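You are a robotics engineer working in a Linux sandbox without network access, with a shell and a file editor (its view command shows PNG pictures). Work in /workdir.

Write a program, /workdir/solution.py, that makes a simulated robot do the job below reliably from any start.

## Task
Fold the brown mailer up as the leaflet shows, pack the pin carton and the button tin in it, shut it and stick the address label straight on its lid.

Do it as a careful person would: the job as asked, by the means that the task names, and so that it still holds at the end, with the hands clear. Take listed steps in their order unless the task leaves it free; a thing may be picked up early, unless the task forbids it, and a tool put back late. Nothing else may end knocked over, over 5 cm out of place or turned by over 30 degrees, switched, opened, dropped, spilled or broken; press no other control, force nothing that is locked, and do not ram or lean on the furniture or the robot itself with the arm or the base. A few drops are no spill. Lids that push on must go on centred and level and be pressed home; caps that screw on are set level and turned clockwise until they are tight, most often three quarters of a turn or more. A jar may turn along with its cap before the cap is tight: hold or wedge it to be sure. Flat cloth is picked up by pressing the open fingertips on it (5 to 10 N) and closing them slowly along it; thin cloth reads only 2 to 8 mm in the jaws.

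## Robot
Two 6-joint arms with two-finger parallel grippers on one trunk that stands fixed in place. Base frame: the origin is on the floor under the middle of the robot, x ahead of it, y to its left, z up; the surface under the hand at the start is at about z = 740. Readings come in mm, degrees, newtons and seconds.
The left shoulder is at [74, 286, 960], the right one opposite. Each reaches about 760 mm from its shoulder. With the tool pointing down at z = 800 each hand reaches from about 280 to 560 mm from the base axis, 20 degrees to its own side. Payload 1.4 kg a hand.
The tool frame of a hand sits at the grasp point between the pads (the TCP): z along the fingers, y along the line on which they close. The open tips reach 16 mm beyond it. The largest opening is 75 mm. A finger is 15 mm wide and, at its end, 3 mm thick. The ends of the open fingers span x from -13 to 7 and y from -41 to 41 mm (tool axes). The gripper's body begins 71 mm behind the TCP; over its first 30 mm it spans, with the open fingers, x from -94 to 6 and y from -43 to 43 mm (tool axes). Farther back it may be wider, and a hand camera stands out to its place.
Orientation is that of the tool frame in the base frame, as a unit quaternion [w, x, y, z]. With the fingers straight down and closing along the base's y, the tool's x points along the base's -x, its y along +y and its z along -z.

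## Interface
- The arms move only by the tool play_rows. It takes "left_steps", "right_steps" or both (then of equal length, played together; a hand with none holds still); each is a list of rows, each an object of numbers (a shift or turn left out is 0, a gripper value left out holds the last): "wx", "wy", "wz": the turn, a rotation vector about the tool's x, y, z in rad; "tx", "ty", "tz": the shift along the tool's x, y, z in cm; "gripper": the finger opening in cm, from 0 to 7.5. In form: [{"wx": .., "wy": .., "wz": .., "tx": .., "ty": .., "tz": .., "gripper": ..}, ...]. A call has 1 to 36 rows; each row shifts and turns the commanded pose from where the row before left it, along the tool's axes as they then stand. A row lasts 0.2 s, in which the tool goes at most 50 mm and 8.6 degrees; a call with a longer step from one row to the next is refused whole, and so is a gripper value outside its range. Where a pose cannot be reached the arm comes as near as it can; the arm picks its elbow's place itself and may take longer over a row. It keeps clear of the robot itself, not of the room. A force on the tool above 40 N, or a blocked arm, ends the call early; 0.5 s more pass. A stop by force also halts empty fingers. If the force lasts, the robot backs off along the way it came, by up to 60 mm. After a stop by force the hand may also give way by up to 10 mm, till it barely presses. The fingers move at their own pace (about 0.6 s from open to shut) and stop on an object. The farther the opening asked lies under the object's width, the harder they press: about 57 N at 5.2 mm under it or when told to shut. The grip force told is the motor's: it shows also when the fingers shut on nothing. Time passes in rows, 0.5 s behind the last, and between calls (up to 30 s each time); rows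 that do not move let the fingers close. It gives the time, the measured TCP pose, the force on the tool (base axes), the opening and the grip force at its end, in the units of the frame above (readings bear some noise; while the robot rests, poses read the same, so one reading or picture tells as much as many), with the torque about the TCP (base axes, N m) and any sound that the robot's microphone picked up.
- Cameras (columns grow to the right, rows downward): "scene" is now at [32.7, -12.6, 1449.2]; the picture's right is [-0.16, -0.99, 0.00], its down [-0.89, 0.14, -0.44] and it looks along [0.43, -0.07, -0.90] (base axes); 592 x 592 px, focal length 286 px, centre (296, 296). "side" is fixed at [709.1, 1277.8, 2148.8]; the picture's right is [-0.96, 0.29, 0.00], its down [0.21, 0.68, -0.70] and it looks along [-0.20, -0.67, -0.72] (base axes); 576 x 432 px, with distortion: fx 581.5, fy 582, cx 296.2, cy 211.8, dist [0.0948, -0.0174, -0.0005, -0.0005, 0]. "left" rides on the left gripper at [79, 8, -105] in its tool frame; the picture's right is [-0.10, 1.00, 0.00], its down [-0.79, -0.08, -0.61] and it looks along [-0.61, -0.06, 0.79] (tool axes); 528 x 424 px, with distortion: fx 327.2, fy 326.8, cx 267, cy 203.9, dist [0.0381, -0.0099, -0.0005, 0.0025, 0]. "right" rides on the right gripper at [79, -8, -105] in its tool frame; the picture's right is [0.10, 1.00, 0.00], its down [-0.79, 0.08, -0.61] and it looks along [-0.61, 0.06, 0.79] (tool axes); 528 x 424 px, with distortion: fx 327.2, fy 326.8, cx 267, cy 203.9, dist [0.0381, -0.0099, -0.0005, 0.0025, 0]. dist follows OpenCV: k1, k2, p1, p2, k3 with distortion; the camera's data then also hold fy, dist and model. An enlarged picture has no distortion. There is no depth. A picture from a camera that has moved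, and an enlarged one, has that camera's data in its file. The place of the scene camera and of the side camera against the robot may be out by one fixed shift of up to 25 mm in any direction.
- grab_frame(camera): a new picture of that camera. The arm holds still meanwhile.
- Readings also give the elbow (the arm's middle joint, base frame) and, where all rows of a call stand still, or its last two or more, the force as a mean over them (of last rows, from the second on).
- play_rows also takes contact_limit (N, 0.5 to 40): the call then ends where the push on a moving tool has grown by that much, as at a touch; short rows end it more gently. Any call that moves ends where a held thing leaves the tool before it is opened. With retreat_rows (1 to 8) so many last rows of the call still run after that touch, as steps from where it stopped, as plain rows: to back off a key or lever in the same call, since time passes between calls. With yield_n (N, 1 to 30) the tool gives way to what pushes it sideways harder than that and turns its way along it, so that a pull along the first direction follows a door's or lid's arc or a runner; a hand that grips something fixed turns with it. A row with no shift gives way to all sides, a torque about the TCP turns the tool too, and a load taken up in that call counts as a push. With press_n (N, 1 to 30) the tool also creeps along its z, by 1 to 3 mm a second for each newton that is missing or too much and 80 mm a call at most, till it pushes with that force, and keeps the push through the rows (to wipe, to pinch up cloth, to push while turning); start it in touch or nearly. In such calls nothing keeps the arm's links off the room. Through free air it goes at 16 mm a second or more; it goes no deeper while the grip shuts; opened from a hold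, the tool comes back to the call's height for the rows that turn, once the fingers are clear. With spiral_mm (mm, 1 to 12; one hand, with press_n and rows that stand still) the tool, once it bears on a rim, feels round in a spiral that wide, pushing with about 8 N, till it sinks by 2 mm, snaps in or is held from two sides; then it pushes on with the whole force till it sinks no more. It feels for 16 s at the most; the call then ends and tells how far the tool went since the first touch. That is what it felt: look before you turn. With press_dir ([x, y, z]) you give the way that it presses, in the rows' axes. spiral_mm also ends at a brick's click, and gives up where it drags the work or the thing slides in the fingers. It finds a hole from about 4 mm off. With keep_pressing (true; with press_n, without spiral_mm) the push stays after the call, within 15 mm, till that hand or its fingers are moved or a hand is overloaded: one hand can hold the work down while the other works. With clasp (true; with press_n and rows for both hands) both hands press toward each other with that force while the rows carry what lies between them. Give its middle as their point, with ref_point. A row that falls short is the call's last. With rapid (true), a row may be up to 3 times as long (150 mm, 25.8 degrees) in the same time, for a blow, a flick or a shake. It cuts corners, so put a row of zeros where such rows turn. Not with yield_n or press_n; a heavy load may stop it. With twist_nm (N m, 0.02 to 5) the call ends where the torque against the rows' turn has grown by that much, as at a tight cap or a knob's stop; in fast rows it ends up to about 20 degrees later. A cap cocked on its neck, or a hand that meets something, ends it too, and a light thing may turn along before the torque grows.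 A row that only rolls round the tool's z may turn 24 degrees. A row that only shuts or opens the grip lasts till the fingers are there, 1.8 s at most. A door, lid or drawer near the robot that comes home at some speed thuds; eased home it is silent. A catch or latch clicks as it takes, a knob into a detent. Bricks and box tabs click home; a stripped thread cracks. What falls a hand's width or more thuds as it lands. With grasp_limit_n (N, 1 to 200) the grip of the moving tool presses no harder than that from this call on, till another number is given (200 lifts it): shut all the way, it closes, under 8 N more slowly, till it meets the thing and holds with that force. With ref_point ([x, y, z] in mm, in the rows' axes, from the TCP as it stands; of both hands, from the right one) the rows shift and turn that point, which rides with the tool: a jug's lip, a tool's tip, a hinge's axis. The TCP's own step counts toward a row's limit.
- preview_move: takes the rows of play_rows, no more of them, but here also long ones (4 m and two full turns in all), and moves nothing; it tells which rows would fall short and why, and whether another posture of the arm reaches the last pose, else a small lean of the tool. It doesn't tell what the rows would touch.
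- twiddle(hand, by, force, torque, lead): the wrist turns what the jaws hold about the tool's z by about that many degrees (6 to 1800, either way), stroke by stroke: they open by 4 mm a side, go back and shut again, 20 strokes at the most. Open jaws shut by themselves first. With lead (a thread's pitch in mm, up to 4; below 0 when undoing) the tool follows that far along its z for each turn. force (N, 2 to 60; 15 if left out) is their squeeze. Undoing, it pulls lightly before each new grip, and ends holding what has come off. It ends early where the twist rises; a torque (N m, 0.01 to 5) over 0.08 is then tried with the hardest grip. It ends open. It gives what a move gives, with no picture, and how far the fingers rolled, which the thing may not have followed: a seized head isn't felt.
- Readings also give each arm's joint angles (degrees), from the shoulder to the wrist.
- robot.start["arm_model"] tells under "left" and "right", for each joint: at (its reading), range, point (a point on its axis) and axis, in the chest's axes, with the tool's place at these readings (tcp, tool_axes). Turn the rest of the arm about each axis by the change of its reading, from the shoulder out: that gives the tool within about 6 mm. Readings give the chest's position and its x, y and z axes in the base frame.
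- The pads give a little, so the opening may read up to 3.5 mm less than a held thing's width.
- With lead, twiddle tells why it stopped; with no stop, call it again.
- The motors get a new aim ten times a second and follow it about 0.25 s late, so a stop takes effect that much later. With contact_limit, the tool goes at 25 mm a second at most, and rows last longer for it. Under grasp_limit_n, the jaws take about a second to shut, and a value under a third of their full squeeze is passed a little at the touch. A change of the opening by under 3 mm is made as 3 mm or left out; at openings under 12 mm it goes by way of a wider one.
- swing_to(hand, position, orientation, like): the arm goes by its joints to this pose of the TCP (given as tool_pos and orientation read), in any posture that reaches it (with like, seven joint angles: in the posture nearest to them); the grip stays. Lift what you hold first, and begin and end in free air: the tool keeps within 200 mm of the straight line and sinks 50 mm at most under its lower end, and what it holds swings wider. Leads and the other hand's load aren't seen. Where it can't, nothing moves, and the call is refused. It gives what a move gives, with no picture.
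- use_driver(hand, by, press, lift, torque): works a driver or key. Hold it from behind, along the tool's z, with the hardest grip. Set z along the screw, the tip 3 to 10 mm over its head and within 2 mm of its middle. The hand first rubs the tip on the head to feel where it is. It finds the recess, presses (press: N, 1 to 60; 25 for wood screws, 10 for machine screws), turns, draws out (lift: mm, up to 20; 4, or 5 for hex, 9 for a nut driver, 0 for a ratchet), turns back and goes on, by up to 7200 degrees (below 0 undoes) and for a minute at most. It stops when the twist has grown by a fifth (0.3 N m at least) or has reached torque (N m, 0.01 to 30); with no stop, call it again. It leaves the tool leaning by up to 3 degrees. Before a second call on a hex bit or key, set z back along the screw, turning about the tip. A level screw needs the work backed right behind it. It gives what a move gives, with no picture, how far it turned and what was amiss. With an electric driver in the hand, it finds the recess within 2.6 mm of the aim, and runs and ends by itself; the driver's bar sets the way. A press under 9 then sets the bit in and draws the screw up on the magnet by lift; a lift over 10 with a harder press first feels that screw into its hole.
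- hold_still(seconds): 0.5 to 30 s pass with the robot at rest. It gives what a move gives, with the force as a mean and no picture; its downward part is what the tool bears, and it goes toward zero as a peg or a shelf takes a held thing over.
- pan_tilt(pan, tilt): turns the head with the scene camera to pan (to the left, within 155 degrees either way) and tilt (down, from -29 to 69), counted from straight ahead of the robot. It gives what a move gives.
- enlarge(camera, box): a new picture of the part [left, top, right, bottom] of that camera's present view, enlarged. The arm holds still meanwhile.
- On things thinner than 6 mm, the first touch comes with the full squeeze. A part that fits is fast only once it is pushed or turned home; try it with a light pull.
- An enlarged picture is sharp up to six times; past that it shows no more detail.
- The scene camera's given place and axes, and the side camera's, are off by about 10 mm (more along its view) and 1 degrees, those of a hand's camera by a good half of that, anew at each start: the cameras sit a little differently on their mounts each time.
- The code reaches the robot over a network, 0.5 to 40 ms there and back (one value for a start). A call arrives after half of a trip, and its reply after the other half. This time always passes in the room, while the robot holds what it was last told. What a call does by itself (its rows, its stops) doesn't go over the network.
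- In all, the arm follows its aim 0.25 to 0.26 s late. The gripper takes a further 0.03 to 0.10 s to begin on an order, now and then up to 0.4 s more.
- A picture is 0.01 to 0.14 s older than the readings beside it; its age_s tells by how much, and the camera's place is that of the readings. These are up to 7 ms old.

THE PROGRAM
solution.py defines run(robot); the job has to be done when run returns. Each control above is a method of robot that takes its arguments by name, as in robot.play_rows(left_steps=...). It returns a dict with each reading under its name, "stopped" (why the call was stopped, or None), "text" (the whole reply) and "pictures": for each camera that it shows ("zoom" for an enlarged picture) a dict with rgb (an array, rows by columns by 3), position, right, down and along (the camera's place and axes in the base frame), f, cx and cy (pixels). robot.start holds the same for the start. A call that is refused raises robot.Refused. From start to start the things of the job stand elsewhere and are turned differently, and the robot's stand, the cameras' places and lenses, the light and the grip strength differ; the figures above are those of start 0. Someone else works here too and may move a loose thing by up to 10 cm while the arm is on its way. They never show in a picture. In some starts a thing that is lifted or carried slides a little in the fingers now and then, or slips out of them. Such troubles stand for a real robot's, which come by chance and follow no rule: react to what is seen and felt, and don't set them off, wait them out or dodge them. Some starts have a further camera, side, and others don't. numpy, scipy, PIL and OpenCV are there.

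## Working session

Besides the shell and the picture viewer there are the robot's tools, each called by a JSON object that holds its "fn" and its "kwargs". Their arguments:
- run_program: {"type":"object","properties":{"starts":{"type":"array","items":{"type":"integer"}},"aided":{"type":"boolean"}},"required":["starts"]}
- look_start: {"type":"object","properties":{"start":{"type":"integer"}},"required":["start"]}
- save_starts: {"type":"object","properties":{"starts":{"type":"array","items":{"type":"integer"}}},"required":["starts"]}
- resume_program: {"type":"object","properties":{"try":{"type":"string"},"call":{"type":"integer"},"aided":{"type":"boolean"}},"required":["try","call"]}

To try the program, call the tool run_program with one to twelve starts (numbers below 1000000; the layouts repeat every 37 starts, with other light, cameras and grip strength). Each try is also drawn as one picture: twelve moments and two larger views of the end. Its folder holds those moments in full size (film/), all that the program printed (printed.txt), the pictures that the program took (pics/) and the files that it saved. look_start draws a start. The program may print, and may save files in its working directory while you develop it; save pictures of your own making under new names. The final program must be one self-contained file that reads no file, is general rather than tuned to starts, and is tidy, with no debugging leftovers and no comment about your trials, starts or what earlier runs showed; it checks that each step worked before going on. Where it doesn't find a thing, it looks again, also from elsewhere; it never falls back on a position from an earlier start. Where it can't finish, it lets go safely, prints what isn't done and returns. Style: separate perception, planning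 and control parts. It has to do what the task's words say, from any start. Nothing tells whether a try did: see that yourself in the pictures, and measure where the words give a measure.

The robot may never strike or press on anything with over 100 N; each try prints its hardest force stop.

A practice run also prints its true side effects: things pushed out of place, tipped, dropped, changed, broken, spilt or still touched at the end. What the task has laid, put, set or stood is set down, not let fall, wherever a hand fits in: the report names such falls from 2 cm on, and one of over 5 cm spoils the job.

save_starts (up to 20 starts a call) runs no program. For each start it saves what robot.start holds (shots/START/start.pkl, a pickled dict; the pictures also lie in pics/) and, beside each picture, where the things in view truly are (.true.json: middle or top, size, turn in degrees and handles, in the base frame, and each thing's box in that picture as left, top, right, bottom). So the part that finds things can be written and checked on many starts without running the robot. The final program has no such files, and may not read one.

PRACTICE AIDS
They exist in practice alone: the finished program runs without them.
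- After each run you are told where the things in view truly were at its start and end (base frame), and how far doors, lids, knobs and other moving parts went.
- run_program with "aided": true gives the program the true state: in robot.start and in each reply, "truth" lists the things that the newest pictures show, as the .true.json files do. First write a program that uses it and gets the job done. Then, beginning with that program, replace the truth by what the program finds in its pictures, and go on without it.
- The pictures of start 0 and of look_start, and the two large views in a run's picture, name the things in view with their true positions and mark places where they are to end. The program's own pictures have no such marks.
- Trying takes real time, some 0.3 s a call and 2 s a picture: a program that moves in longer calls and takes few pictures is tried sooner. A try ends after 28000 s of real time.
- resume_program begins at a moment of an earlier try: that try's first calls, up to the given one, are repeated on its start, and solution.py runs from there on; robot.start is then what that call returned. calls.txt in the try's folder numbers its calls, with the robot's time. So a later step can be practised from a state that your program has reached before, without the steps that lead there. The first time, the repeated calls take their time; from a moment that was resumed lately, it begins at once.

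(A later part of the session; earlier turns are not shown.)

{"fn": "run_program", "kwargs": {"starts": [1,2,4,8,13,14,16,17,19,21,22,23], "aided": true}}

```text
start 1: the program ran to its end; ended at 1782 s after 695 calls; force stops 1, the hardest at 45 N; side effects: none; picture: runs/124_start1/film.png
truly, at the start (base frame, mm): brown mailer middle [483.0, -1.0, 741.0], turned 78.0 degrees; pin carton middle [509.0, 314.0, 748.0], turned -84.0 degrees; brown mailer inside top [479.0, 0.0, 743.0], turned 78.0 degrees; button tin middle [382.0, 321.0, 748.0], turned 32.0 degrees; address label middle [576.0, -236.0, 815.0], turned -57.0 degrees; brown mailer left inner wall middle [444.0, -183.0, 741.0], turned to 0.0 degrees (shut 90.0, open 0.0); brown mailer left wall top middle [451.0, -152.0, 741.0], turned to 0.0 degrees (shut 90.0, open 0.0); brown mailer left back ear middle [380.0, -95.0, 741.0], turned to 0.0 degrees (shut 90.0, open 0.0); brown mailer left outer wall middle [458.0, -120.0, 741.0], turned to -0.0 degrees (shut 90.0, open 0.0); brown mailer left lid wing middle [300.0, -67.0, 741.0], turned to 0.0 degrees (shut 90.0, open 0.0); label feeder middle [610.0, -214.0, 777.0], turned -57.0 degrees
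truly, at the end (base frame, mm): brown mailer middle [429.0, -2.0, 741.0], turned -89.0 degrees; pin carton middle [430.0, 28.0, 751.0], turned -179.0 degrees; brown mailer inside top [433.0, -2.0, 743.0], turned -89.0 degrees; button tin middle [428.0, -37.0, 751.0], turned 1.0 degrees; address label middle [576.0, -236.0, 815.0], turned -57.0 degrees; brown mailer lid middle [485.0, -1.0, 852.0], turned to -1.2 degrees (shut 90.0, open 0.0); brown mailer front wall middle [375.0, -4.0, 770.0], turned to 90.8 degrees (shut 90.0, open 0.0); brown mailer left wall top middle [426.0, 88.0, 800.0], turned to 83.0 degrees (shut 90.0, open 0.0); brown mailer tuck flap middle [487.0, -1.0, 930.0], turned to 0.0 degrees (shut 90.0, open 0.0); brown mailer right wall top middle [431.0, -92.0, 800.0], turned to 82.5 degrees (shut 90.0, open 0.0); brown mailer back wall middle [483.0, -1.0, 771.0], turned to 89.4 degrees (shut 90.0, open 0.0); brown mailer left inner wall middle [426.0, 84.0, 772.0], turned to 96.3 degrees (shut 90.0, open 0.0); brown mailer left front ear middle [396.0, 87.0, 769.0], turned to 89.5 degrees (shut 90.0, open 0.0); brown mailer right inner wall middle [431.0, -89.0, 772.0], turned to 96.7 degrees (shut 90.0, open 0.0); brown mailer right front ear middle [401.0, -93.0, 769.0], turned to 89.5 degrees (shut 90.0, open 0.0); brown mailer left outer wall middle [426.0, 91.0, 771.0], turned to 89.6 degrees (shut 90.0, open 0.0)
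truly, parts that move: brown mailer left inner wall turns from 90 (shut) to 0 (open) degrees: 0 at the start, 0 to 108.7 on the way, 96.3 at the end; brown mailer left wall top turns from 90 (shut) to 0 (open) degrees: 0 at the start, 0 to 99 on the way, 83 at the end; brown mailer left back ear turns from 90 (shut) to 0 (open) degrees: 0 at the start, -69.8 to 144 on the way, 89.5 at the end; brown mailer left outer wall turns from 90 (shut) to 0 (open) degrees: -0 at the start, -0.4 to 90.3 on the way, 89.6 at the end; brown mailer left lid wing turns from 90 (shut) to 0 (open) degrees: 0 at the start, 0 to 6 on the way, 0 at the end; brown mailer left front ear turns from 90 (shut) to 0 (open) degrees: -0 at the start, -0.3 to 143.1 on the way, 89.5 at the end; brown mailer back wall turns from 90 (shut) to 0 (open) degrees: -0 at the start, -0 to 159.8 on the way, 89.4 at the end; brown mailer lid turns from 90 (shut) to 0 (open) degrees: -0 at the start, -4.6 to 5.1 on the way, -1.2 at the end
er, letter), wall_holds(self.mailer, self.mailer)), 4)
             ~~~~~~~~~~^^^^^^^^^^^^^^^^^^^^^
  File "solution.py", line 1881, in wing_folds
    strokes.append(Stroke(work, leave, (), [name, "lid"] + ["tuck"] * (mailer["tuck"] < 15)))
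                                                           ~~~~~~~~~^~~~~~~~~~~~~~~~~~~~~~~
TypeError: can't multiply sequence by non-int of type 'numpy.bool'

real 2231 cpu 114

start 2: the program ran to its end; ended at 2722 s after 1083 calls; force stops 0; side effects: none; picture: runs/124_start2/film.png
truly, at the start (base frame, mm): brown mailer middle [505.0, 186.0, 741.0], turned 172.0 degrees; pin carton middle [539.0, 428.0, 748.0], turned -164.0 degrees; brown mailer inside top [505.0, 182.0, 743.0], turned 172.0 degrees; button tin middle [403.0, 462.0, 748.0], turned 144.0 degrees; address label middle [383.0, -162.0, 815.0], turned -94.0 degrees; brown mailer right lid wing middle [379.0, 38.0, 741.0], turned to 0.0 degrees (shut 90.0, open 0.0); brown mailer right inner wall middle [321.0, 213.0, 741.0], turned to -0.0 degrees (shut 90.0, open 0.0); brown mailer right wall top middle [352.0, 209.0, 741.0], turned to -0.0 degrees (shut 90.0, open 0.0); brown mailer right front ear middle [405.0, 284.0, 741.0], turned to -0.0 degrees (shut 90.0, open 0.0); brown mailer right back ear middle [381.0, 122.0, 741.0], turned to 0.0 degrees (shut 90.0, open 0.0); brown mailer right outer wall middle [384.0, 204.0, 741.0], turned to -0.0 degrees (shut 90.0, open 0.0); brown mailer lid middle [481.0, 23.0, 741.0], turned to -0.0 degrees (shut 90.0, open 0.0); brown mailer tuck flap middle [470.0, -53.0, 741.0], turned to -0.0 degrees (shut 90.0, open 0.0); label feeder middle [423.0, -165.0, 777.0], turned -94.0 degrees; brown mailer back wall middle [493.0, 104.0, 741.0], turned to -0.0 degrees (shut 90.0, open 0.0); brown mailer front wall middle [518.0, 268.0, 741.0], turned to 0.0 degrees (shut 90.0, open 0.0)
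truly, at the end (base frame, mm): brown mailer middle [388.0, 122.0, 741.0], turned -98.0 degrees; pin carton middle [539.0, 428.0, 748.0], turned -164.0 degrees; brown mailer inside top [392.0, 121.0, 743.0], turned -98.0 degrees; button tin middle [403.0, 462.0, 748.0], turned 144.0 degrees; address label middle [383.0, -162.0, 815.0], turned -94.0 degrees; brown mailer left wall top middle [407.0, 250.0, 791.0], turned to 26.8 degrees (shut 90.0, open 0.0); brown mailer left inner wall middle [403.0, 223.0, 799.0], turned to 90.7 degrees (shut 90.0, open 0.0); brown mailer left front ear middle [368.0, 218.0, 771.0], turned to 85.1 degrees (shut 90.0, open 0.0); brown mailer left lid wing middle [463.0, 215.0, 852.0], turned to -0.3 degrees (shut 90.0, open 0.0); brown mailer left outer wall middle [404.0, 232.0, 764.0], turned to 51.8 degrees (shut 90.0, open 0.0); brown mailer left back ear middle [433.0, 208.0, 771.0], turned to 84.9 degrees (shut 90.0, open 0.0); brown mailer tuck flap middle [454.0, 113.0, 929.0], turned to 0.1 degrees (shut 90.0, open 0.0); brown mailer front wall middle [332.0, 130.0, 770.0], turned to 84.4 degrees (shut 90.0, open 0.0); label feeder middle [423.0, -165.0, 777.0], turned -94.0 degrees; brown mailer lid middle [449.0, 113.0, 852.0], turned to -0.4 degrees (shut 90.0, open 0.0); brown mailer back wall middle [443.0, 114.0, 771.0], turned to 86.5 degrees (shut 90.0, open 0.0)
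truly, parts that move: brown mailer right lid wing turns from 90 (shut) to 0 (open) degrees: 0 at the start, -0.2 to 5 on the way, 0.7 at the end; brown mailer right inner wall turns from 90 (shut) to 0 (open) degrees: -0 at the start, -0.1 to -0 on the way, -0.1 at the end; brown mailer right wall top turns from 90 (shut) to 0 (open) degrees: -0 at the start, -0 to 0.8 on the way, 0.3 at the end; brown mailer right front ear turns from 90 (shut) to 0 (open) degrees: -0 at the start, -11.4 to 147.9 on the way, 86.4 at the end; brown mailer right back ear turns from 90 (shut) to 0 (open) degrees: 0 at the start, -71.9 to 147.4 on the way, 85.8 at the end; brown mailer right outer wall turns from 90 (shut) to 0 (open) degrees: -0 at the start, -0.6 to 7.6 on the way, 0.3 at the end; brown mailer lid turns from 90 (shut) to 0 (open) degrees: -0 at the start, -5.8 to 5.2 on the way, -0.4 at the end; brown mailer tuck flap turns from 90 (shut) to 0 (open) degrees: -0 at the start, -0 to 0.1 on the way, 0.1 at the end
TROUBLE 751 closing a side did not work
TROUBLE 1081 closing a side did not work
Stopped: closing a side did not work. Not done: closing the left side, closing the right side, packing the button tin, packing the pin carton, folding the right wing, folding the tuck flap, folding the left wing, shutting the lid, sticking the label on, seeing that the lid stays shut.
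END front=84 back=86 beR=86 feR=86 oL=52 tL=27 iL=91 beL=85 feL=85  label [282.  35.  74.] 4 carton [-324.  107.    7.] -66 on tin [-339.  -32.    7.] -118
real 4431 cpu 172

start 4: the program ran to its end; ended at 1521 s after 611 calls; force stops 0; side effects: none; picture: runs/124_start4/film.png
truly, at the start (base frame, mm): brown mailer middle [403.0, -144.0, 741.0], turned 21.0 degrees; pin carton middle [405.0, 366.0, 748.0], turned 141.0 degrees; brown mailer inside top [401.0, -141.0, 743.0], turned 21.0 degrees; button tin middle [256.0, 284.0, 748.0], turned 147.0 degrees; address label middle [305.0, -378.0, 815.0], turned -91.0 degrees; brown mailer left front ear middle [325.0, -261.0, 741.0], turned to -0.0 degrees (shut 90.0, open 0.0); brown mailer left outer wall middle [288.0, -188.0, 741.0], turned to -0.0 degrees (shut 90.0, open 0.0); brown mailer tuck flap middle [317.0, 82.0, 741.0], turned to -0.0 degrees (shut 90.0, open 0.0); brown mailer left wall top middle [258.0, -199.0, 741.0], turned to 0.0 degrees (shut 90.0, open 0.0); brown mailer front wall middle [432.0, -222.0, 741.0], turned to 0.0 degrees (shut 90.0, open 0.0); brown mailer left inner wall middle [228.0, -210.0, 741.0], turned to 0.0 degrees (shut 90.0, open 0.0); label feeder middle [346.0, -378.0, 777.0], turned -91.0 degrees; brown mailer left back ear middle [268.0, -108.0, 741.0], turned to 0.0 degrees (shut 90.0, open 0.0); brown mailer lid middle [345.0, 10.0, 741.0], turned to -0.0 degrees (shut 90.0, open 0.0); brown mailer back wall middle [373.0, -66.0, 741.0], turned to -0.0 degrees (shut 90.0, open 0.0); brown mailer right lid wing middle [441.0, 47.0, 741.0], turned to 0.0 degrees (shut 90.0, open 0.0)
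truly, at the end (base frame, mm): brown mailer middle [437.0, 7.0, 741.0], turned -79.0 degrees; pin carton middle [435.0, 36.0, 751.0], turned -169.0 degrees; brown mailer inside top [441.0, 7.0, 743.0], turned -79.0 degrees; button tin middle [445.0, -30.0, 751.0], turned -170.0 degrees; address label middle [305.0, -378.0, 815.0], turned -91.0 degrees; brown mailer tuck flap middle [496.0, 18.0, 930.0], turned to 0.0 degrees (shut 90.0, open 0.0); brown mailer lid middle [493.0, 17.0, 852.0], turned to -1.4 degrees (shut 90.0, open 0.0); brown mailer front wall middle [384.0, -3.0, 770.0], turned to 90.7 degrees (shut 90.0, open 0.0); brown mailer left wall top middle [420.0, 95.0, 800.0], turned to 82.3 degrees (shut 90.0, open 0.0); brown mailer left lid wing middle [474.0, 119.0, 852.0], turned to -1.4 degrees (shut 90.0, open 0.0); brown mailer right wall top middle [454.0, -82.0, 800.0], turned to 80.9 degrees (shut 90.0, open 0.0); brown mailer right lid wing middle [510.0, -85.0, 853.0], turned to 4.9 degrees (shut 90.0, open 0.0); brown mailer left inner wall middle [421.0, 91.0, 772.0], turned to 96.9 degrees (shut 90.0, open 0.0); brown mailer left front ear middle [391.0, 90.0, 769.0], turned to 89.5 degrees (shut 90.0, open 0.0); brown mailer back wall middle [491.0, 17.0, 771.0], turned to 89.3 degrees (shut 90.0, open 0.0); brown mailer left outer wall middle [420.0, 98.0, 771.0], turned to 89.6 degrees (shut 90.0, open 0.0)
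truly, parts that move: brown mailer left front ear turns from 90 (shut) to 0 (open) degrees: -0 at the start, -8.4 to 140.7 on the way, 89.5 at the end; brown mailer left outer wall turns from 90 (shut) to 0 (open) degrees: -0 at the start, -0.3 to 90.4 on the way, 89.6 at the end; brown mailer tuck flap turns from 90 (shut) to 0 (open) degrees: -0 at the start, -0 to 0.1 on the way, 0 at the end; brown mailer left wall top turns from 90 (shut) to 0 (open) degrees: 0 at the start, -0.3 to 99.1 on the way, 82.3 at the end; brown mailer front wall turns from 90 (shut) to 0 (open) degrees: 0 at the start, 0 to 140.5 on the way, 90.7 at the end; brown mailer left inner wall turns from 90 (shut) to 0 (open) degrees: 0 at the start, 0 to 109.9 on the way, 96.9 at the end; brown mailer left back ear turns from 90 (shut) to 0 (open) degrees: 0 at the start, -70.4 to 148.8 on the way, 89.5 at the end; brown mailer lid turns from 90 (shut) to 0 (open) degrees: -0 at the start, -5.6 to 5.6 on the way, -1.4 at the end
er, letter), wall_holds(self.mailer, self.mailer)), 4)
             ~~~~~~~~~~^^^^^^^^^^^^^^^^^^^^^
  File "solution.py", line 1881, in wing_folds
    strokes.append(Stroke(work, leave, (), [name, "lid"] + ["tuck"] * (mailer["tuck"] < 15)))
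                                                           ~~~~~~~~~^~~~~~~~~~~~~~~~~~~~~~~
TypeError: can't multiply sequence by non-int of type 'numpy.bool'

real 1849 cpu 97

start 8: the program ran to its end; ended at 1711 s after 677 calls; force stops 0; side effects: none; picture: runs/124_start8/film.png
truly, at the start (base frame, mm): brown mailer middle [378.0, -25.0, 741.0], turned 83.0 degrees; pin carton middle [532.0, 255.0, 748.0], turned -174.0 degrees; brown mailer inside top [374.0, -25.0, 743.0], turned 83.0 degrees; button tin middle [278.0, 304.0, 748.0], turned 156.0 degrees; address label middle [226.0, -337.0, 815.0], turned -67.0 degrees; brown mailer left back ear middle [284.0, -129.0, 741.0], turned to 0.0 degrees (shut 90.0, open 0.0); brown mailer right inner wall middle [399.0, 160.0, 741.0], turned to 0.0 degrees (shut 90.0, open 0.0); brown mailer right wall top middle [396.0, 128.0, 741.0], turned to 0.0 degrees (shut 90.0, open 0.0); brown mailer left outer wall middle [364.0, -147.0, 741.0], turned to -0.0 degrees (shut 90.0, open 0.0); brown mailer right outer wall middle [392.0, 96.0, 741.0], turned to -0.0 degrees (shut 90.0, open 0.0); brown mailer left wall top middle [361.0, -179.0, 741.0], turned to 0.0 degrees (shut 90.0, open 0.0); brown mailer right back ear middle [310.0, 97.0, 741.0], turned to 0.0 degrees (shut 90.0, open 0.0); brown mailer back wall middle [296.0, -16.0, 741.0], turned to -0.0 degrees (shut 90.0, open 0.0); brown mailer left inner wall middle [357.0, -211.0, 741.0], turned to 0.0 degrees (shut 90.0, open 0.0); brown mailer left lid wing middle [203.0, -109.0, 741.0], turned to 0.0 degrees (shut 90.0, open 0.0); brown mailer left front ear middle [446.0, -148.0, 741.0], turned to -0.0 degrees (shut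 90.0, open 0.0)
truly, at the end (base frame, mm): brown mailer middle [444.0, 23.0, 741.0], turned -89.0 degrees; pin carton middle [445.0, 52.0, 751.0], turned -179.0 degrees; brown mailer inside top [448.0, 23.0, 743.0], turned -89.0 degrees; button tin middle [443.0, -12.0, 751.0], turned -179.0 degrees; address label middle [226.0, -337.0, 815.0], turned -67.0 degrees; brown mailer lid middle [500.0, 24.0, 852.0], turned to -1.5 degrees (shut 90.0, open 0.0); brown mailer front wall middle [390.0, 22.0, 770.0], turned to 90.7 degrees (shut 90.0, open 0.0); brown mailer right wall top middle [445.0, -67.0, 800.0], turned to 81.8 degrees (shut 90.0, open 0.0); brown mailer left wall top middle [442.0, 113.0, 800.0], turned to 80.8 degrees (shut 90.0, open 0.0); brown mailer tuck flap middle [509.0, 24.0, 929.0], turned to -14.3 degrees (shut 90.0, open 0.0); brown mailer back wall middle [498.0, 24.0, 771.0], turned to 89.3 degrees (shut 90.0, open 0.0); brown mailer right inner wall middle [445.0, -63.0, 772.0], turned to 97.5 degrees (shut 90.0, open 0.0); brown mailer right front ear middle [415.0, -68.0, 769.0], turned to 89.5 degrees (shut 90.0, open 0.0); brown mailer left inner wall middle [442.0, 109.0, 772.0], turned to 98.4 degrees (shut 90.0, open 0.0); brown mailer left front ear middle [412.0, 113.0, 769.0], turned to 89.5 degrees (shut 90.0, open 0.0); brown mailer right outer wall middle [445.0, -70.0, 771.0], turned to 89.6 degrees (shut 90.0, open 0.0)
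truly, parts that move: brown mailer left back ear turns from 90 (shut) to 0 (open) degrees: 0 at the start, -57.1 to 147.3 on the way, 89.5 at the end; brown mailer right inner wall turns from 90 (shut) to 0 (open) degrees: 0 at the start, 0 to 111 on the way, 97.5 at the end; brown mailer right wall top turns from 90 (shut) to 0 (open) degrees: 0 at the start, -0.3 to 99.1 on the way, 81.8 at the end; brown mailer left outer wall turns from 90 (shut) to 0 (open) degrees: -0 at the start, -0 to 90.4 on the way, 89.6 at the end; brown mailer right outer wall turns from 90 (shut) to 0 (open) degrees: -0 at the start, -0.6 to 90.4 on the way, 89.6 at the end; brown mailer left wall top turns from 90 (shut) to 0 (open) degrees: 0 at the start, 0 to 99.2 on the way, 80.8 at the end; brown mailer right back ear turns from 90 (shut) to 0 (open) degrees: 0 at the start, -57.1 to 148.1 on the way, 89.5 at the end; brown mailer back wall turns from 90 (shut) to 0 (open) degrees: -0 at the start, -0 to 156.1 on the way, 89.3 at the end
er, letter), wall_holds(self.mailer, self.mailer)), 4)
             ~~~~~~~~~~^^^^^^^^^^^^^^^^^^^^^
  File "solution.py", line 1881, in wing_folds
    strokes.append(Stroke(work, leave, (), [name, "lid"] + ["tuck"] * (mailer["tuck"] < 15)))
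                                                           ~~~~~~~~~^~~~~~~~~~~~~~~~~~~~~~~
TypeError: can't multiply sequence by non-int of type 'numpy.bool'

real 2157 cpu 115

start 13: the program ran to its end; ended at 1448 s after 509 calls; force stops 0; side effects: none; picture: runs/124_start13/film.png
truly, at the start (base frame, mm): brown mailer middle [267.0, 110.0, 741.0], turned -70.0 degrees; pin carton middle [402.0, 407.0, 748.0], turned -98.0 degrees; brown mailer inside top [271.0, 111.0, 743.0], turned -70.0 degrees; button tin middle [505.0, 366.0, 748.0], turned -120.0 degrees; address label middle [431.0, -155.0, 815.0], turned -101.0 degrees; brown mailer right outer wall middle [310.0, -5.0, 741.0], turned to -0.0 degrees (shut 90.0, open 0.0); brown mailer right front ear middle [230.0, -25.0, 741.0], turned to -0.0 degrees (shut 90.0, open 0.0); brown mailer right wall top middle [321.0, -36.0, 741.0], turned to 0.0 degrees (shut 90.0, open 0.0); brown mailer right inner wall middle [332.0, -66.0, 741.0], turned to 0.0 degrees (shut 90.0, open 0.0); brown mailer front wall middle [190.0, 81.0, 741.0], turned to 0.0 degrees (shut 90.0, open 0.0); brown mailer right back ear middle [383.0, 31.0, 741.0], turned to 0.0 degrees (shut 90.0, open 0.0); brown mailer left back ear middle [305.0, 244.0, 741.0], turned to 0.0 degrees (shut 90.0, open 0.0); brown mailer left inner wall middle [203.0, 285.0, 741.0], turned to 0.0 degrees (shut 90.0, open 0.0); brown mailer left lid wing middle [386.0, 263.0, 741.0], turned to 0.0 degrees (shut 90.0, open 0.0); brown mailer left wall top middle [214.0, 255.0, 741.0], turned to 0.0 degrees (shut 90.0, open 0.0); brown mailer back wall middle [345.0, 138.0, 741.0], turned to -0.0 degrees (shut 90.0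, open 0.0)
truly, at the end (base frame, mm): brown mailer middle [344.0, 86.0, 742.0], turned -98.0 degrees; pin carton middle [402.0, 407.0, 748.0], turned -98.0 degrees; brown mailer inside top [348.0, 85.0, 743.0], turned -98.0 degrees; button tin middle [505.0, 366.0, 748.0], turned -120.0 degrees; address label middle [431.0, -155.0, 815.0], turned -101.0 degrees; brown mailer left inner wall middle [371.0, 271.0, 742.0], turned to 0.0 degrees (shut 90.0, open 0.0); brown mailer left front ear middle [302.0, 207.0, 769.0], turned to -0.7 degrees (shut 90.0, open 0.0); brown mailer left wall top middle [366.0, 239.0, 742.0], turned to -0.1 degrees (shut 90.0, open 0.0); brown mailer left outer wall middle [362.0, 207.0, 742.0], turned to 0.1 degrees (shut 90.0, open 0.0); brown mailer left back ear middle [434.0, 188.0, 760.0], turned to -0.1 degrees (shut 90.0, open 0.0); brown mailer left lid wing middle [482.0, 164.0, 827.0], turned to 43.4 degrees (shut 90.0, open 0.0); label feeder middle [471.0, -162.0, 777.0], turned -101.0 degrees; brown mailer front wall middle [285.0, 95.0, 770.0], turned to 79.5 degrees (shut 90.0, open 0.0); brown mailer right inner wall middle [316.0, -99.0, 741.0], turned to 0.2 degrees (shut 90.0, open 0.0)
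truly, parts that move: brown mailer right outer wall turns from 90 (shut) to 0 (open) degrees: -0 at the start, -0.3 to 2.5 on the way, -0 at the end; brown mailer right front ear turns from 90 (shut) to 0 (open) degrees: -0 at the start, -0.7 to 1.4 on the way, -0.6 at the end; brown mailer right wall top turns from 90 (shut) to 0 (open) degrees: 0 at the start, -0.3 to 0.4 on the way, -0.2 at the end; brown mailer right inner wall turns from 90 (shut) to 0 (open) degrees: 0 at the start, 0 to 0.4 on the way, 0.2 at the end; brown mailer front wall turns from 90 (shut) to 0 (open) degrees: 0 at the start, 0 to 134.9 on the way, 79.5 at the end; brown mailer right back ear turns from 90 (shut) to 0 (open) degrees: 0 at the start, -0.2 to 3.6 on the way, 1.2 at the end; brown mailer left back ear turns from 90 (shut) to 0 (open) degrees: 0 at the start, -0.1 to 0 on the way, -0.1 at the end; brown mailer left inner wall turns from 90 (shut) to 0 (open) degrees: 0 at the start, 0 to 0.4 on the way, 0 at the end
TROUBLE 387 folding the back wall did not work
TROUBLE 507 folding the back wall did not work
Stopped: folding the back wall did not work. Not done: raising the front and back walls, turning the ears in, closing the left side, closing the right side, packing the button tin, packing the pin carton, folding the right wing, folding the tuck flap, folding the left wing, shutting the lid, sticking the label on, seeing that the lid stays shut.
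END front=80 back=42 wL=43  label [227. 120.  74.] -3 carton [-326.   13.    7.] -0 on tin [-300.  120.    7.] -22
real 1502 cpu 108

start 14: the program ran to its end; ended at 1414 s after 575 calls; force stops 0; side effects: none; picture: runs/124_start14/film.png
truly, at the start (base frame, mm): brown mailer middle [530.0, -74.0, 741.0], turned 116.0 degrees; pin carton middle [534.0, 418.0, 748.0], turned -13.0 degrees; brown mailer inside top [527.0, -76.0, 743.0], turned 116.0 degrees; button tin middle [485.0, 198.0, 748.0], turned -68.0 degrees; address label middle [497.0, -415.0, 815.0], turned -80.0 degrees; brown mailer tuck flap middle [312.0, -180.0, 741.0], turned to -0.0 degrees (shut 90.0, open 0.0); brown mailer right lid wing middle [337.0, -54.0, 741.0], turned to 0.0 degrees (shut 90.0, open 0.0); brown mailer lid middle [382.0, -146.0, 741.0], turned to -0.0 degrees (shut 90.0, open 0.0); brown mailer back wall middle [455.0, -111.0, 741.0], turned to -0.0 degrees (shut 90.0, open 0.0); brown mailer right back ear middle [407.0, -8.0, 741.0], turned to 0.0 degrees (shut 90.0, open 0.0); brown mailer left lid wing middle [427.0, -239.0, 741.0], turned to 0.0 degrees (shut 90.0, open 0.0); brown mailer left back ear middle [507.0, -212.0, 741.0], turned to 0.0 degrees (shut 90.0, open 0.0); brown mailer right outer wall middle [477.0, 36.0, 741.0], turned to -0.0 degrees (shut 90.0, open 0.0); brown mailer right wall top middle [463.0, 65.0, 741.0], turned to 0.0 degrees (shut 90.0, open 0.0); brown mailer right inner wall middle [449.0, 93.0, 741.0], turned to 0.0 degrees (shut 90.0, open 0.0); brown mailer left outer wall middle [584.0, -185.0, 741.0], turned to -0.0 degrees (shut 90.0, open 0.0)
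truly, at the end (base frame, mm): brown mailer middle [423.0, -25.0, 741.0], turned -80.0 degrees; pin carton middle [418.0, 10.0, 751.0], turned 9.0 degrees; brown mailer inside top [427.0, -24.0, 743.0], turned -80.0 degrees; button tin middle [427.0, -61.0, 751.0], turned 10.0 degrees; address label middle [498.0, -415.0, 815.0], turned -80.0 degrees; brown mailer tuck flap middle [481.0, -15.0, 930.0], turned to 0.1 degrees (shut 90.0, open 0.0); brown mailer lid middle [479.0, -15.0, 852.0], turned to -1.0 degrees (shut 90.0, open 0.0); brown mailer front wall middle [370.0, -34.0, 770.0], turned to 89.4 degrees (shut 90.0, open 0.0); brown mailer left wall top middle [408.0, 64.0, 800.0], turned to 82.4 degrees (shut 90.0, open 0.0); brown mailer left lid wing middle [462.0, 87.0, 853.0], turned to -1.4 degrees (shut 90.0, open 0.0); brown mailer right wall top middle [439.0, -114.0, 800.0], turned to 81.9 degrees (shut 90.0, open 0.0); brown mailer right lid wing middle [494.0, -117.0, 853.0], turned to 6.4 degrees (shut 90.0, open 0.0); brown mailer left front ear middle [378.0, 59.0, 769.0], turned to 89.5 degrees (shut 90.0, open 0.0); brown mailer left inner wall middle [409.0, 60.0, 772.0], turned to 96.9 degrees (shut 90.0, open 0.0); brown mailer left outer wall middle [407.0, 67.0, 771.0], turned to 89.6 degrees (shut 90.0, open 0.0); brown mailer back wall middle [477.0, -15.0, 771.0], turned to 89.2 degrees (shut 90.0, open 0.0)
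truly, parts that move: brown mailer tuck flap turns from 90 (shut) to 0 (open) degrees: -0 at the start, -0 to 0.1 on the way, 0.1 at the end; brown mailer right lid wing turns from 90 (shut) to 0 (open) degrees: 0 at the start, -0.3 to 6.4 on the way, 6.4 at the end; brown mailer lid turns from 90 (shut) to 0 (open) degrees: -0 at the start, -1.9 to 5.1 on the way, -1 at the end; brown mailer back wall turns from 90 (shut) to 0 (open) degrees: -0 at the start, -0 to 150.9 on the way, 89.2 at the end; brown mailer right back ear turns from 90 (shut) to 0 (open) degrees: 0 at the start, -37.6 to 137.6 on the way, 89.5 at the end; brown mailer left lid wing turns from 90 (shut) to 0 (open) degrees: 0 at the start, -2.3 to 5.7 on the way, -1.4 at the end; brown mailer left back ear turns from 90 (shut) to 0 (open) degrees: 0 at the start, -37.6 to 147.7 on the way, 89.5 at the end; brown mailer right outer wall turns from 90 (shut) to 0 (open) degrees: -0 at the start, -0.6 to 89.8 on the way, 89.6 at the end
er, letter), wall_holds(self.mailer, self.mailer)), 4)
             ~~~~~~~~~~^^^^^^^^^^^^^^^^^^^^^
  File "solution.py", line 1881, in wing_folds
    strokes.append(Stroke(work, leave, (), [name, "lid"] + ["tuck"] * (mailer["tuck"] < 15)))
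                                                           ~~~~~~~~~^~~~~~~~~~~~~~~~~~~~~~~
TypeError: can't multiply sequence by non-int of type 'numpy.bool'

real 1759 cpu 93

start 16: the program ran to its end; ended at 2046 s after 784 calls; force stops 1, the hardest at 42 N; side effects: none; picture: runs/124_start16/film.png
truly, at the start (base frame, mm): brown mailer middle [389.0, 70.0, 741.0], turned 115.0 degrees; pin carton middle [324.0, 528.0, 748.0], turned -52.0 degrees; brown mailer inside top [385.0, 69.0, 743.0], turned 115.0 degrees; button tin middle [280.0, 412.0, 748.0], turned 4.0 degrees; address label middle [281.0, -242.0, 815.0], turned -76.0 degrees; label feeder middle [320.0, -233.0, 777.0], turned -76.0 degrees; brown mailer right inner wall middle [309.0, 239.0, 741.0], turned to 0.0 degrees (shut 90.0, open 0.0); brown mailer right wall top middle [322.0, 210.0, 741.0], turned to 0.0 degrees (shut 90.0, open 0.0); brown mailer right outer wall middle [336.0, 181.0, 741.0], turned to -0.0 degrees (shut 90.0, open 0.0); brown mailer right back ear middle [266.0, 138.0, 741.0], turned to 0.0 degrees (shut 90.0, open 0.0); brown mailer right front ear middle [414.0, 208.0, 741.0], turned to -0.0 degrees (shut 90.0, open 0.0); brown mailer right lid wing middle [195.0, 93.0, 741.0], turned to 0.0 degrees (shut 90.0, open 0.0); brown mailer back wall middle [313.0, 35.0, 741.0], turned to -0.0 degrees (shut 90.0, open 0.0); brown mailer front wall middle [463.0, 106.0, 741.0], turned to 0.0 degrees (shut 90.0, open 0.0); brown mailer left lid wing middle [283.0, -94.0, 741.0], turned to 0.0 degrees (shut 90.0, open 0.0); brown mailer lid middle [240.0, 0.0, 741.0], turned to -0.0 degrees (shut 90.0, open 0.0)
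truly, at the end (base frame, mm): brown mailer middle [452.0, 76.0, 741.0], turned -70.0 degrees; pin carton middle [442.0, 103.0, 751.0], turned -160.0 degrees; brown mailer inside top [456.0, 77.0, 743.0], turned -70.0 degrees; button tin middle [459.0, 43.0, 751.0], turned 21.0 degrees; address label middle [281.0, -242.0, 815.0], turned -76.0 degrees; brown mailer lid middle [506.0, 96.0, 852.0], turned to 0.1 degrees (shut 90.0, open 0.0); brown mailer front wall middle [402.0, 58.0, 770.0], turned to 91.0 degrees (shut 90.0, open 0.0); brown mailer right wall top middle [483.0, -9.0, 800.0], turned to 82.7 degrees (shut 90.0, open 0.0); brown mailer back wall middle [504.0, 95.0, 771.0], turned to 88.3 degrees (shut 90.0, open 0.0); brown mailer right inner wall middle [482.0, -5.0, 772.0], turned to 96.5 degrees (shut 90.0, open 0.0); brown mailer right front ear middle [455.0, -19.0, 769.0], turned to 89.5 degrees (shut 90.0, open 0.0); brown mailer right lid wing middle [541.0, -1.0, 853.0], turned to 0.6 degrees (shut 90.0, open 0.0); brown mailer right outer wall middle [485.0, -12.0, 771.0], turned to 89.6 degrees (shut 90.0, open 0.0); brown mailer left front ear middle [393.0, 151.0, 769.0], turned to 86.5 degrees (shut 90.0, open 0.0); brown mailer left inner wall middle [415.0, 179.0, 794.0], turned to 65.4 degrees (shut 90.0, open 0.0); brown mailer left lid wing middle [470.0, 192.0, 853.0], turned to 0.2 degrees (shut 90.0, open 0.0)
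truly, parts that move: brown mailer right inner wall turns from 90 (shut) to 0 (open) degrees: 0 at the start, 0 to 110.5 on the way, 96.5 at the end; brown mailer right wall top turns from 90 (shut) to 0 (open) degrees: 0 at the start, -0.2 to 99.1 on the way, 82.7 at the end; brown mailer right outer wall turns from 90 (shut) to 0 (open) degrees: -0 at the start, -0.1 to 90.4 on the way, 89.6 at the end; brown mailer right back ear turns from 90 (shut) to 0 (open) degrees: 0 at the start, -61.8 to 139.4 on the way, 89.5 at the end; brown mailer right front ear turns from 90 (shut) to 0 (open) degrees: -0 at the start, -0.9 to 143.3 on the way, 89.5 at the end; brown mailer right lid wing turns from 90 (shut) to 0 (open) degrees: 0 at the start, 0 to 0.8 on the way, 0.6 at the end; brown mailer back wall turns from 90 (shut) to 0 (open) degrees: -0 at the start, -0 to 157.3 on the way, 88.3 at the end; brown mailer front wall turns from 90 (shut) to 0 (open) degrees: 0 at the start, -0.1 to 135 on the way, 91 at the end
er, letter), wall_holds(self.mailer, self.mailer)), 4)
             ~~~~~~~~~~^^^^^^^^^^^^^^^^^^^^^
  File "solution.py", line 1881, in wing_folds
    strokes.append(Stroke(work, leave, (), [name, "lid"] + ["tuck"] * (mailer["tuck"] < 15)))
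                                                           ~~~~~~~~~^~~~~~~~~~~~~~~~~~~~~~~
TypeError: can't multiply sequence by non-int of type 'numpy.bool'

real 2577 cpu 171

start 17: the program ran to its end; ended at 1349 s after 506 calls; force stops 1, the hardest at 46 N; side effects: none; picture: runs/124_start17/film.png
truly, at the start (base frame, mm): brown mailer middle [510.0, 194.0, 741.0], turned 154.0 degrees; pin carton middle [598.0, 480.0, 748.0], turned -48.0 degrees; brown mailer inside top [509.0, 190.0, 743.0], turned 154.0 degrees; button tin middle [461.0, 571.0, 748.0], turned 167.0 degrees; address label middle [459.0, -226.0, 815.0], turned -124.0 degrees; brown mailer right inner wall middle [343.0, 277.0, 741.0], turned to 0.0 degrees (shut 90.0, open 0.0); brown mailer right lid wing middle [345.0, 92.0, 741.0], turned to 0.0 degrees (shut 90.0, open 0.0); brown mailer right wall top middle [372.0, 263.0, 741.0], turned to 0.0 degrees (shut 90.0, open 0.0); brown mailer tuck flap middle [402.0, -23.0, 741.0], turned to -0.0 degrees (shut 90.0, open 0.0); brown mailer right outer wall middle [401.0, 249.0, 741.0], turned to -0.0 degrees (shut 90.0, open 0.0); brown mailer right front ear middle [445.0, 318.0, 741.0], turned to -0.0 degrees (shut 90.0, open 0.0); brown mailer lid middle [437.0, 47.0, 741.0], turned to -0.0 degrees (shut 90.0, open 0.0); brown mailer right back ear middle [372.0, 172.0, 741.0], turned to 0.0 degrees (shut 90.0, open 0.0); brown mailer back wall middle [473.0, 120.0, 741.0], turned to -0.0 degrees (shut 90.0, open 0.0); brown mailer left lid wing middle [529.0, 0.0, 741.0], turned to 0.0 degrees (shut 90.0, open 0.0); brown mailer front wall middle [547.0, 268.0, 741.0], turned to 0.0 degrees (shut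 90.0, open 0.0)
truly, at the end (base frame, mm): brown mailer middle [386.0, 75.0, 742.0], turned -89.0 degrees; pin carton middle [598.0, 480.0, 748.0], turned -48.0 degrees; brown mailer inside top [390.0, 75.0, 743.0], turned -89.0 degrees; button tin middle [461.0, 571.0, 748.0], turned 167.0 degrees; address label middle [459.0, -226.0, 815.0], turned -124.0 degrees; brown mailer left inner wall middle [382.0, 261.0, 742.0], turned to 0.0 degrees (shut 90.0, open 0.0); brown mailer left front ear middle [326.0, 187.0, 769.0], turned to -1.0 degrees (shut 90.0, open 0.0); brown mailer left wall top middle [383.0, 230.0, 742.0], turned to 0.1 degrees (shut 90.0, open 0.0); label feeder middle [493.0, -248.0, 777.0], turned -124.0 degrees; brown mailer left outer wall middle [384.0, 197.0, 742.0], turned to 0.0 degrees (shut 90.0, open 0.0); brown mailer left back ear middle [459.0, 190.0, 759.0], turned to -0.2 degrees (shut 90.0, open 0.0); brown mailer left lid wing middle [516.0, 178.0, 821.0], turned to 26.2 degrees (shut 90.0, open 0.0); brown mailer right inner wall middle [390.0, -112.0, 741.0], turned to 0.3 degrees (shut 90.0, open 0.0); brown mailer front wall middle [329.0, 74.0, 770.0], turned to 83.3 degrees (shut 90.0, open 0.0)
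truly, parts that move: brown mailer right inner wall turns from 90 (shut) to 0 (open) degrees: 0 at the start, 0 to 0.4 on the way, 0.3 at the end; brown mailer right lid wing turns from 90 (shut) to 0 (open) degrees: 0 at the start, -0.1 to 1 on the way, 0.9 at the end; brown mailer right wall top turns from 90 (shut) to 0 (open) degrees: 0 at the start, -0.3 to 0.5 on the way, -0.3 at the end; brown mailer tuck flap turns from 90 (shut) to 0 (open) degrees: -0 at the start, -0.2 to -0 on the way, -0.2 at the end; brown mailer right outer wall turns from 90 (shut) to 0 (open) degrees: -0 at the start, -0.3 to 2.5 on the way, 0 at the end; brown mailer right front ear turns from 90 (shut) to 0 (open) degrees: -0 at the start, -9.8 to 0.2 on the way, -1 at the end; brown mailer lid turns from 90 (shut) to 0 (open) degrees: -0 at the start, -1.1 to 4.5 on the way, 0.4 at the end; brown mailer right back ear turns from 90 (shut) to 0 (open) degrees: 0 at the start, 0 to 7.5 on the way, 0.9 at the end
TROUBLE 388 folding the back wall did not work
TROUBLE 504 folding the back wall did not work
Stopped: folding the back wall did not work. Not done: raising the front and back walls, turning the ears in, closing the left side, closing the right side, packing the button tin, packing the pin carton, folding the right wing, folding the tuck flap, folding the left wing, shutting the lid, sticking the label on, seeing that the lid stays shut.
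END front=83 back=40 wL=26  label [302.  68.  74.] -35 carton [-401.  219.    7.] 41 on tin [-495.   84.    7.] -104
real 1475 cpu 98

start 19: the program ran to its end; ended at 1626 s after 663 calls; force stops 0; side effects: none; picture: runs/124_start19/film.png
truly, at the start (base frame, mm): brown mailer middle [477.0, 18.0, 741.0], turned 25.0 degrees; pin carton middle [464.0, 425.0, 748.0], turned -135.0 degrees; brown mailer inside top [476.0, 22.0, 743.0], turned 25.0 degrees; button tin middle [345.0, 390.0, 748.0], turned -103.0 degrees; address label middle [347.0, -266.0, 815.0], turned -119.0 degrees; brown mailer left inner wall middle [308.0, -60.0, 741.0], turned to 0.0 degrees (shut 90.0, open 0.0); brown mailer left wall top middle [337.0, -47.0, 741.0], turned to 0.0 degrees (shut 90.0, open 0.0); brown mailer tuck flap middle [376.0, 238.0, 741.0], turned to -0.0 degrees (shut 90.0, open 0.0); brown mailer left outer wall middle [366.0, -33.0, 741.0], turned to -0.0 degrees (shut 90.0, open 0.0); brown mailer left back ear middle [340.0, 44.0, 741.0], turned to 0.0 degrees (shut 90.0, open 0.0); brown mailer left lid wing middle [315.0, 125.0, 741.0], turned to 0.0 degrees (shut 90.0, open 0.0); brown mailer lid middle [409.0, 167.0, 741.0], turned to -0.0 degrees (shut 90.0, open 0.0); brown mailer left front ear middle [408.0, -104.0, 741.0], turned to -0.0 degrees (shut 90.0, open 0.0); brown mailer right lid wing middle [502.0, 211.0, 741.0], turned to 0.0 degrees (shut 90.0, open 0.0); brown mailer back wall middle [443.0, 93.0, 741.0], turned to -0.0 degrees (shut 90.0, open 0.0); label feeder middle [382.0, -286.0, 777.0], turned -119.0 degrees
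truly, at the end (base frame, mm): brown mailer middle [468.0, 101.0, 741.0], turned -81.0 degrees; pin carton middle [462.0, 132.0, 751.0], turned -172.0 degrees; brown mailer inside top [472.0, 101.0, 743.0], turned -81.0 degrees; button tin middle [472.0, 66.0, 751.0], turned -172.0 degrees; address label middle [347.0, -266.0, 815.0], turned -119.0 degrees; brown mailer lid middle [525.0, 109.0, 852.0], turned to -1.3 degrees (shut 90.0, open 0.0); brown mailer front wall middle [415.0, 93.0, 770.0], turned to 89.3 degrees (shut 90.0, open 0.0); brown mailer tuck flap middle [528.0, 110.0, 930.0], turned to 0.1 degrees (shut 90.0, open 0.0); brown mailer right wall top middle [482.0, 12.0, 800.0], turned to 81.2 degrees (shut 90.0, open 0.0); brown mailer left wall top middle [455.0, 190.0, 800.0], turned to 81.2 degrees (shut 90.0, open 0.0); brown mailer back wall middle [522.0, 109.0, 771.0], turned to 89.1 degrees (shut 90.0, open 0.0); brown mailer right inner wall middle [481.0, 15.0, 772.0], turned to 98.0 degrees (shut 90.0, open 0.0); brown mailer left inner wall middle [455.0, 186.0, 772.0], turned to 98.0 degrees (shut 90.0, open 0.0); brown mailer right front ear middle [451.0, 7.0, 769.0], turned to 89.5 degrees (shut 90.0, open 0.0); brown mailer left front ear middle [424.0, 185.0, 769.0], turned to 89.5 degrees (shut 90.0, open 0.0); brown mailer right lid wing middle [537.0, 7.0, 853.0], turned to 8.8 degrees (shut 90.0, open 0.0)
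truly, parts that move: brown mailer left inner wall turns from 90 (shut) to 0 (open) degrees: 0 at the start, 0 to 110.1 on the way, 98 at the end; brown mailer left wall top turns from 90 (shut) to 0 (open) degrees: 0 at the start, -0.1 to 98.7 on the way, 81.2 at the end; brown mailer tuck flap turns from 90 (shut) to 0 (open) degrees: -0 at the start, -0 to 0.1 on the way, 0.1 at the end; brown mailer left outer wall turns from 90 (shut) to 0 (open) degrees: -0 at the start, -0.6 to 90.4 on the way, 89.6 at the end; brown mailer left back ear turns from 90 (shut) to 0 (open) degrees: 0 at the start, -65.2 to 144.2 on the way, 89.5 at the end; brown mailer left lid wing turns from 90 (shut) to 0 (open) degrees: 0 at the start, -1.8 to 9.5 on the way, -1.4 at the end; brown mailer lid turns from 90 (shut) to 0 (open) degrees: -0 at the start, -5 to 4.6 on the way, -1.3 at the end; brown mailer left front ear turns from 90 (shut) to 0 (open) degrees: -0 at the start, -0.9 to 142.7 on the way, 89.5 at the end
er, letter), wall_holds(self.mailer, self.mailer)), 4)
             ~~~~~~~~~~^^^^^^^^^^^^^^^^^^^^^
  File "solution.py", line 1881, in wing_folds
    strokes.append(Stroke(work, leave, (), [name, "lid"] + ["tuck"] * (mailer["tuck"] < 15)))
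                                                           ~~~~~~~~~^~~~~~~~~~~~~~~~~~~~~~~
TypeError: can't multiply sequence by non-int of type 'numpy.bool'

real 2020 cpu 108

start 21: the program ran to its end; ended at 1702 s after 679 calls; force stops 1, the hardest at 40 N; side effects: none; picture: runs/124_start21/film.png
truly, at the start (base frame, mm): brown mailer middle [498.0, 199.0, 741.0], turned 162.0 degrees; pin carton middle [581.0, 404.0, 748.0], turned -127.0 degrees; brown mailer inside top [497.0, 195.0, 743.0], turned 162.0 degrees; button tin middle [404.0, 391.0, 748.0], turned -38.0 degrees; address label middle [611.0, -226.0, 815.0], turned -78.0 degrees; brown mailer right lid wing middle [349.0, 74.0, 741.0], turned to 0.0 degrees (shut 90.0, open 0.0); brown mailer tuck flap middle [423.0, -31.0, 741.0], turned to -0.0 degrees (shut 90.0, open 0.0); brown mailer right inner wall middle [321.0, 257.0, 741.0], turned to -0.0 degrees (shut 90.0, open 0.0); brown mailer lid middle [447.0, 43.0, 741.0], turned to -0.0 degrees (shut 90.0, open 0.0); brown mailer right back ear middle [365.0, 157.0, 741.0], turned to 0.0 degrees (shut 90.0, open 0.0); brown mailer right wall top middle [351.0, 247.0, 741.0], turned to -0.0 degrees (shut 90.0, open 0.0); brown mailer right front ear middle [415.0, 312.0, 741.0], turned to -0.0 degrees (shut 90.0, open 0.0); brown mailer right outer wall middle [382.0, 237.0, 741.0], turned to -0.0 degrees (shut 90.0, open 0.0); brown mailer back wall middle [472.0, 120.0, 741.0], turned to -0.0 degrees (shut 90.0, open 0.0); brown mailer left lid wing middle [545.0, 10.0, 741.0], turned to 0.0 degrees (shut 90.0, open 0.0); brown mailer front wall middle [524.0, 278.0, 741.0], turned to 0.0 degrees (shut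 90.0, open 0.0)
truly, at the end (base frame, mm): brown mailer middle [365.0, -21.0, 741.0], turned -89.0 degrees; pin carton middle [364.0, 10.0, 751.0], turned -179.0 degrees; brown mailer inside top [369.0, -21.0, 743.0], turned -89.0 degrees; button tin middle [364.0, -56.0, 751.0], turned 1.0 degrees; address label middle [611.0, -226.0, 815.0], turned -78.0 degrees; brown mailer lid middle [420.0, -20.0, 852.0], turned to -0.2 degrees (shut 90.0, open 0.0); brown mailer front wall middle [311.0, -23.0, 770.0], turned to 90.8 degrees (shut 90.0, open 0.0); brown mailer right wall top middle [367.0, -112.0, 800.0], turned to 81.5 degrees (shut 90.0, open 0.0); brown mailer tuck flap middle [421.0, -20.0, 930.0], turned to 0.0 degrees (shut 90.0, open 0.0); brown mailer left wall top middle [363.0, 69.0, 800.0], turned to 81.8 degrees (shut 90.0, open 0.0); brown mailer back wall middle [419.0, -20.0, 771.0], turned to 89.5 degrees (shut 90.0, open 0.0); brown mailer right inner wall middle [367.0, -108.0, 772.0], turned to 97.7 degrees (shut 90.0, open 0.0); brown mailer right front ear middle [337.0, -112.0, 769.0], turned to 89.5 degrees (shut 90.0, open 0.0); brown mailer left inner wall middle [363.0, 65.0, 772.0], turned to 97.4 degrees (shut 90.0, open 0.0); brown mailer left front ear middle [333.0, 68.0, 769.0], turned to 89.5 degrees (shut 90.0, open 0.0); brown mailer right outer wall middle [367.0, -115.0, 771.0], turned to 89.6 degrees (shut 90.0, open 0.0)
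truly, parts that move: brown mailer right lid wing turns from 90 (shut) to 0 (open) degrees: 0 at the start, -0.1 to 0.5 on the way, 0.4 at the end; brown mailer tuck flap turns from 90 (shut) to 0 (open) degrees: -0 at the start, -0 to 0.1 on the way, 0 at the end; brown mailer right inner wall turns from 90 (shut) to 0 (open) degrees: -0 at the start, -0 to 111.1 on the way, 97.7 at the end; brown mailer lid turns from 90 (shut) to 0 (open) degrees: -0 at the start, -6.3 to 4.8 on the way, -0.2 at the end; brown mailer right back ear turns from 90 (shut) to 0 (open) degrees: 0 at the start, -75.6 to 145.9 on the way, 89.5 at the end; brown mailer right wall top turns from 90 (shut) to 0 (open) degrees: -0 at the start, -0.2 to 99.3 on the way, 81.5 at the end; brown mailer right front ear turns from 90 (shut) to 0 (open) degrees: -0 at the start, -8.6 to 147.5 on the way, 89.5 at the end; brown mailer right outer wall turns from 90 (shut) to 0 (open) degrees: -0 at the start, -0.2 to 90.4 on the way, 89.6 at the end
er, letter), wall_holds(self.mailer, self.mailer)), 4)
             ~~~~~~~~~~^^^^^^^^^^^^^^^^^^^^^
  File "solution.py", line 1881, in wing_folds
    strokes.append(Stroke(work, leave, (), [name, "lid"] + ["tuck"] * (mailer["tuck"] < 15)))
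                                                           ~~~~~~~~~^~~~~~~~~~~~~~~~~~~~~~~
TypeError: can't multiply sequence by non-int of type 'numpy.bool'

real 2165 cpu 113

start 22: the program ran to its end; ended at 1530 s after 610 calls; force stops 0; side effects: none; picture: runs/124_start22/film.png
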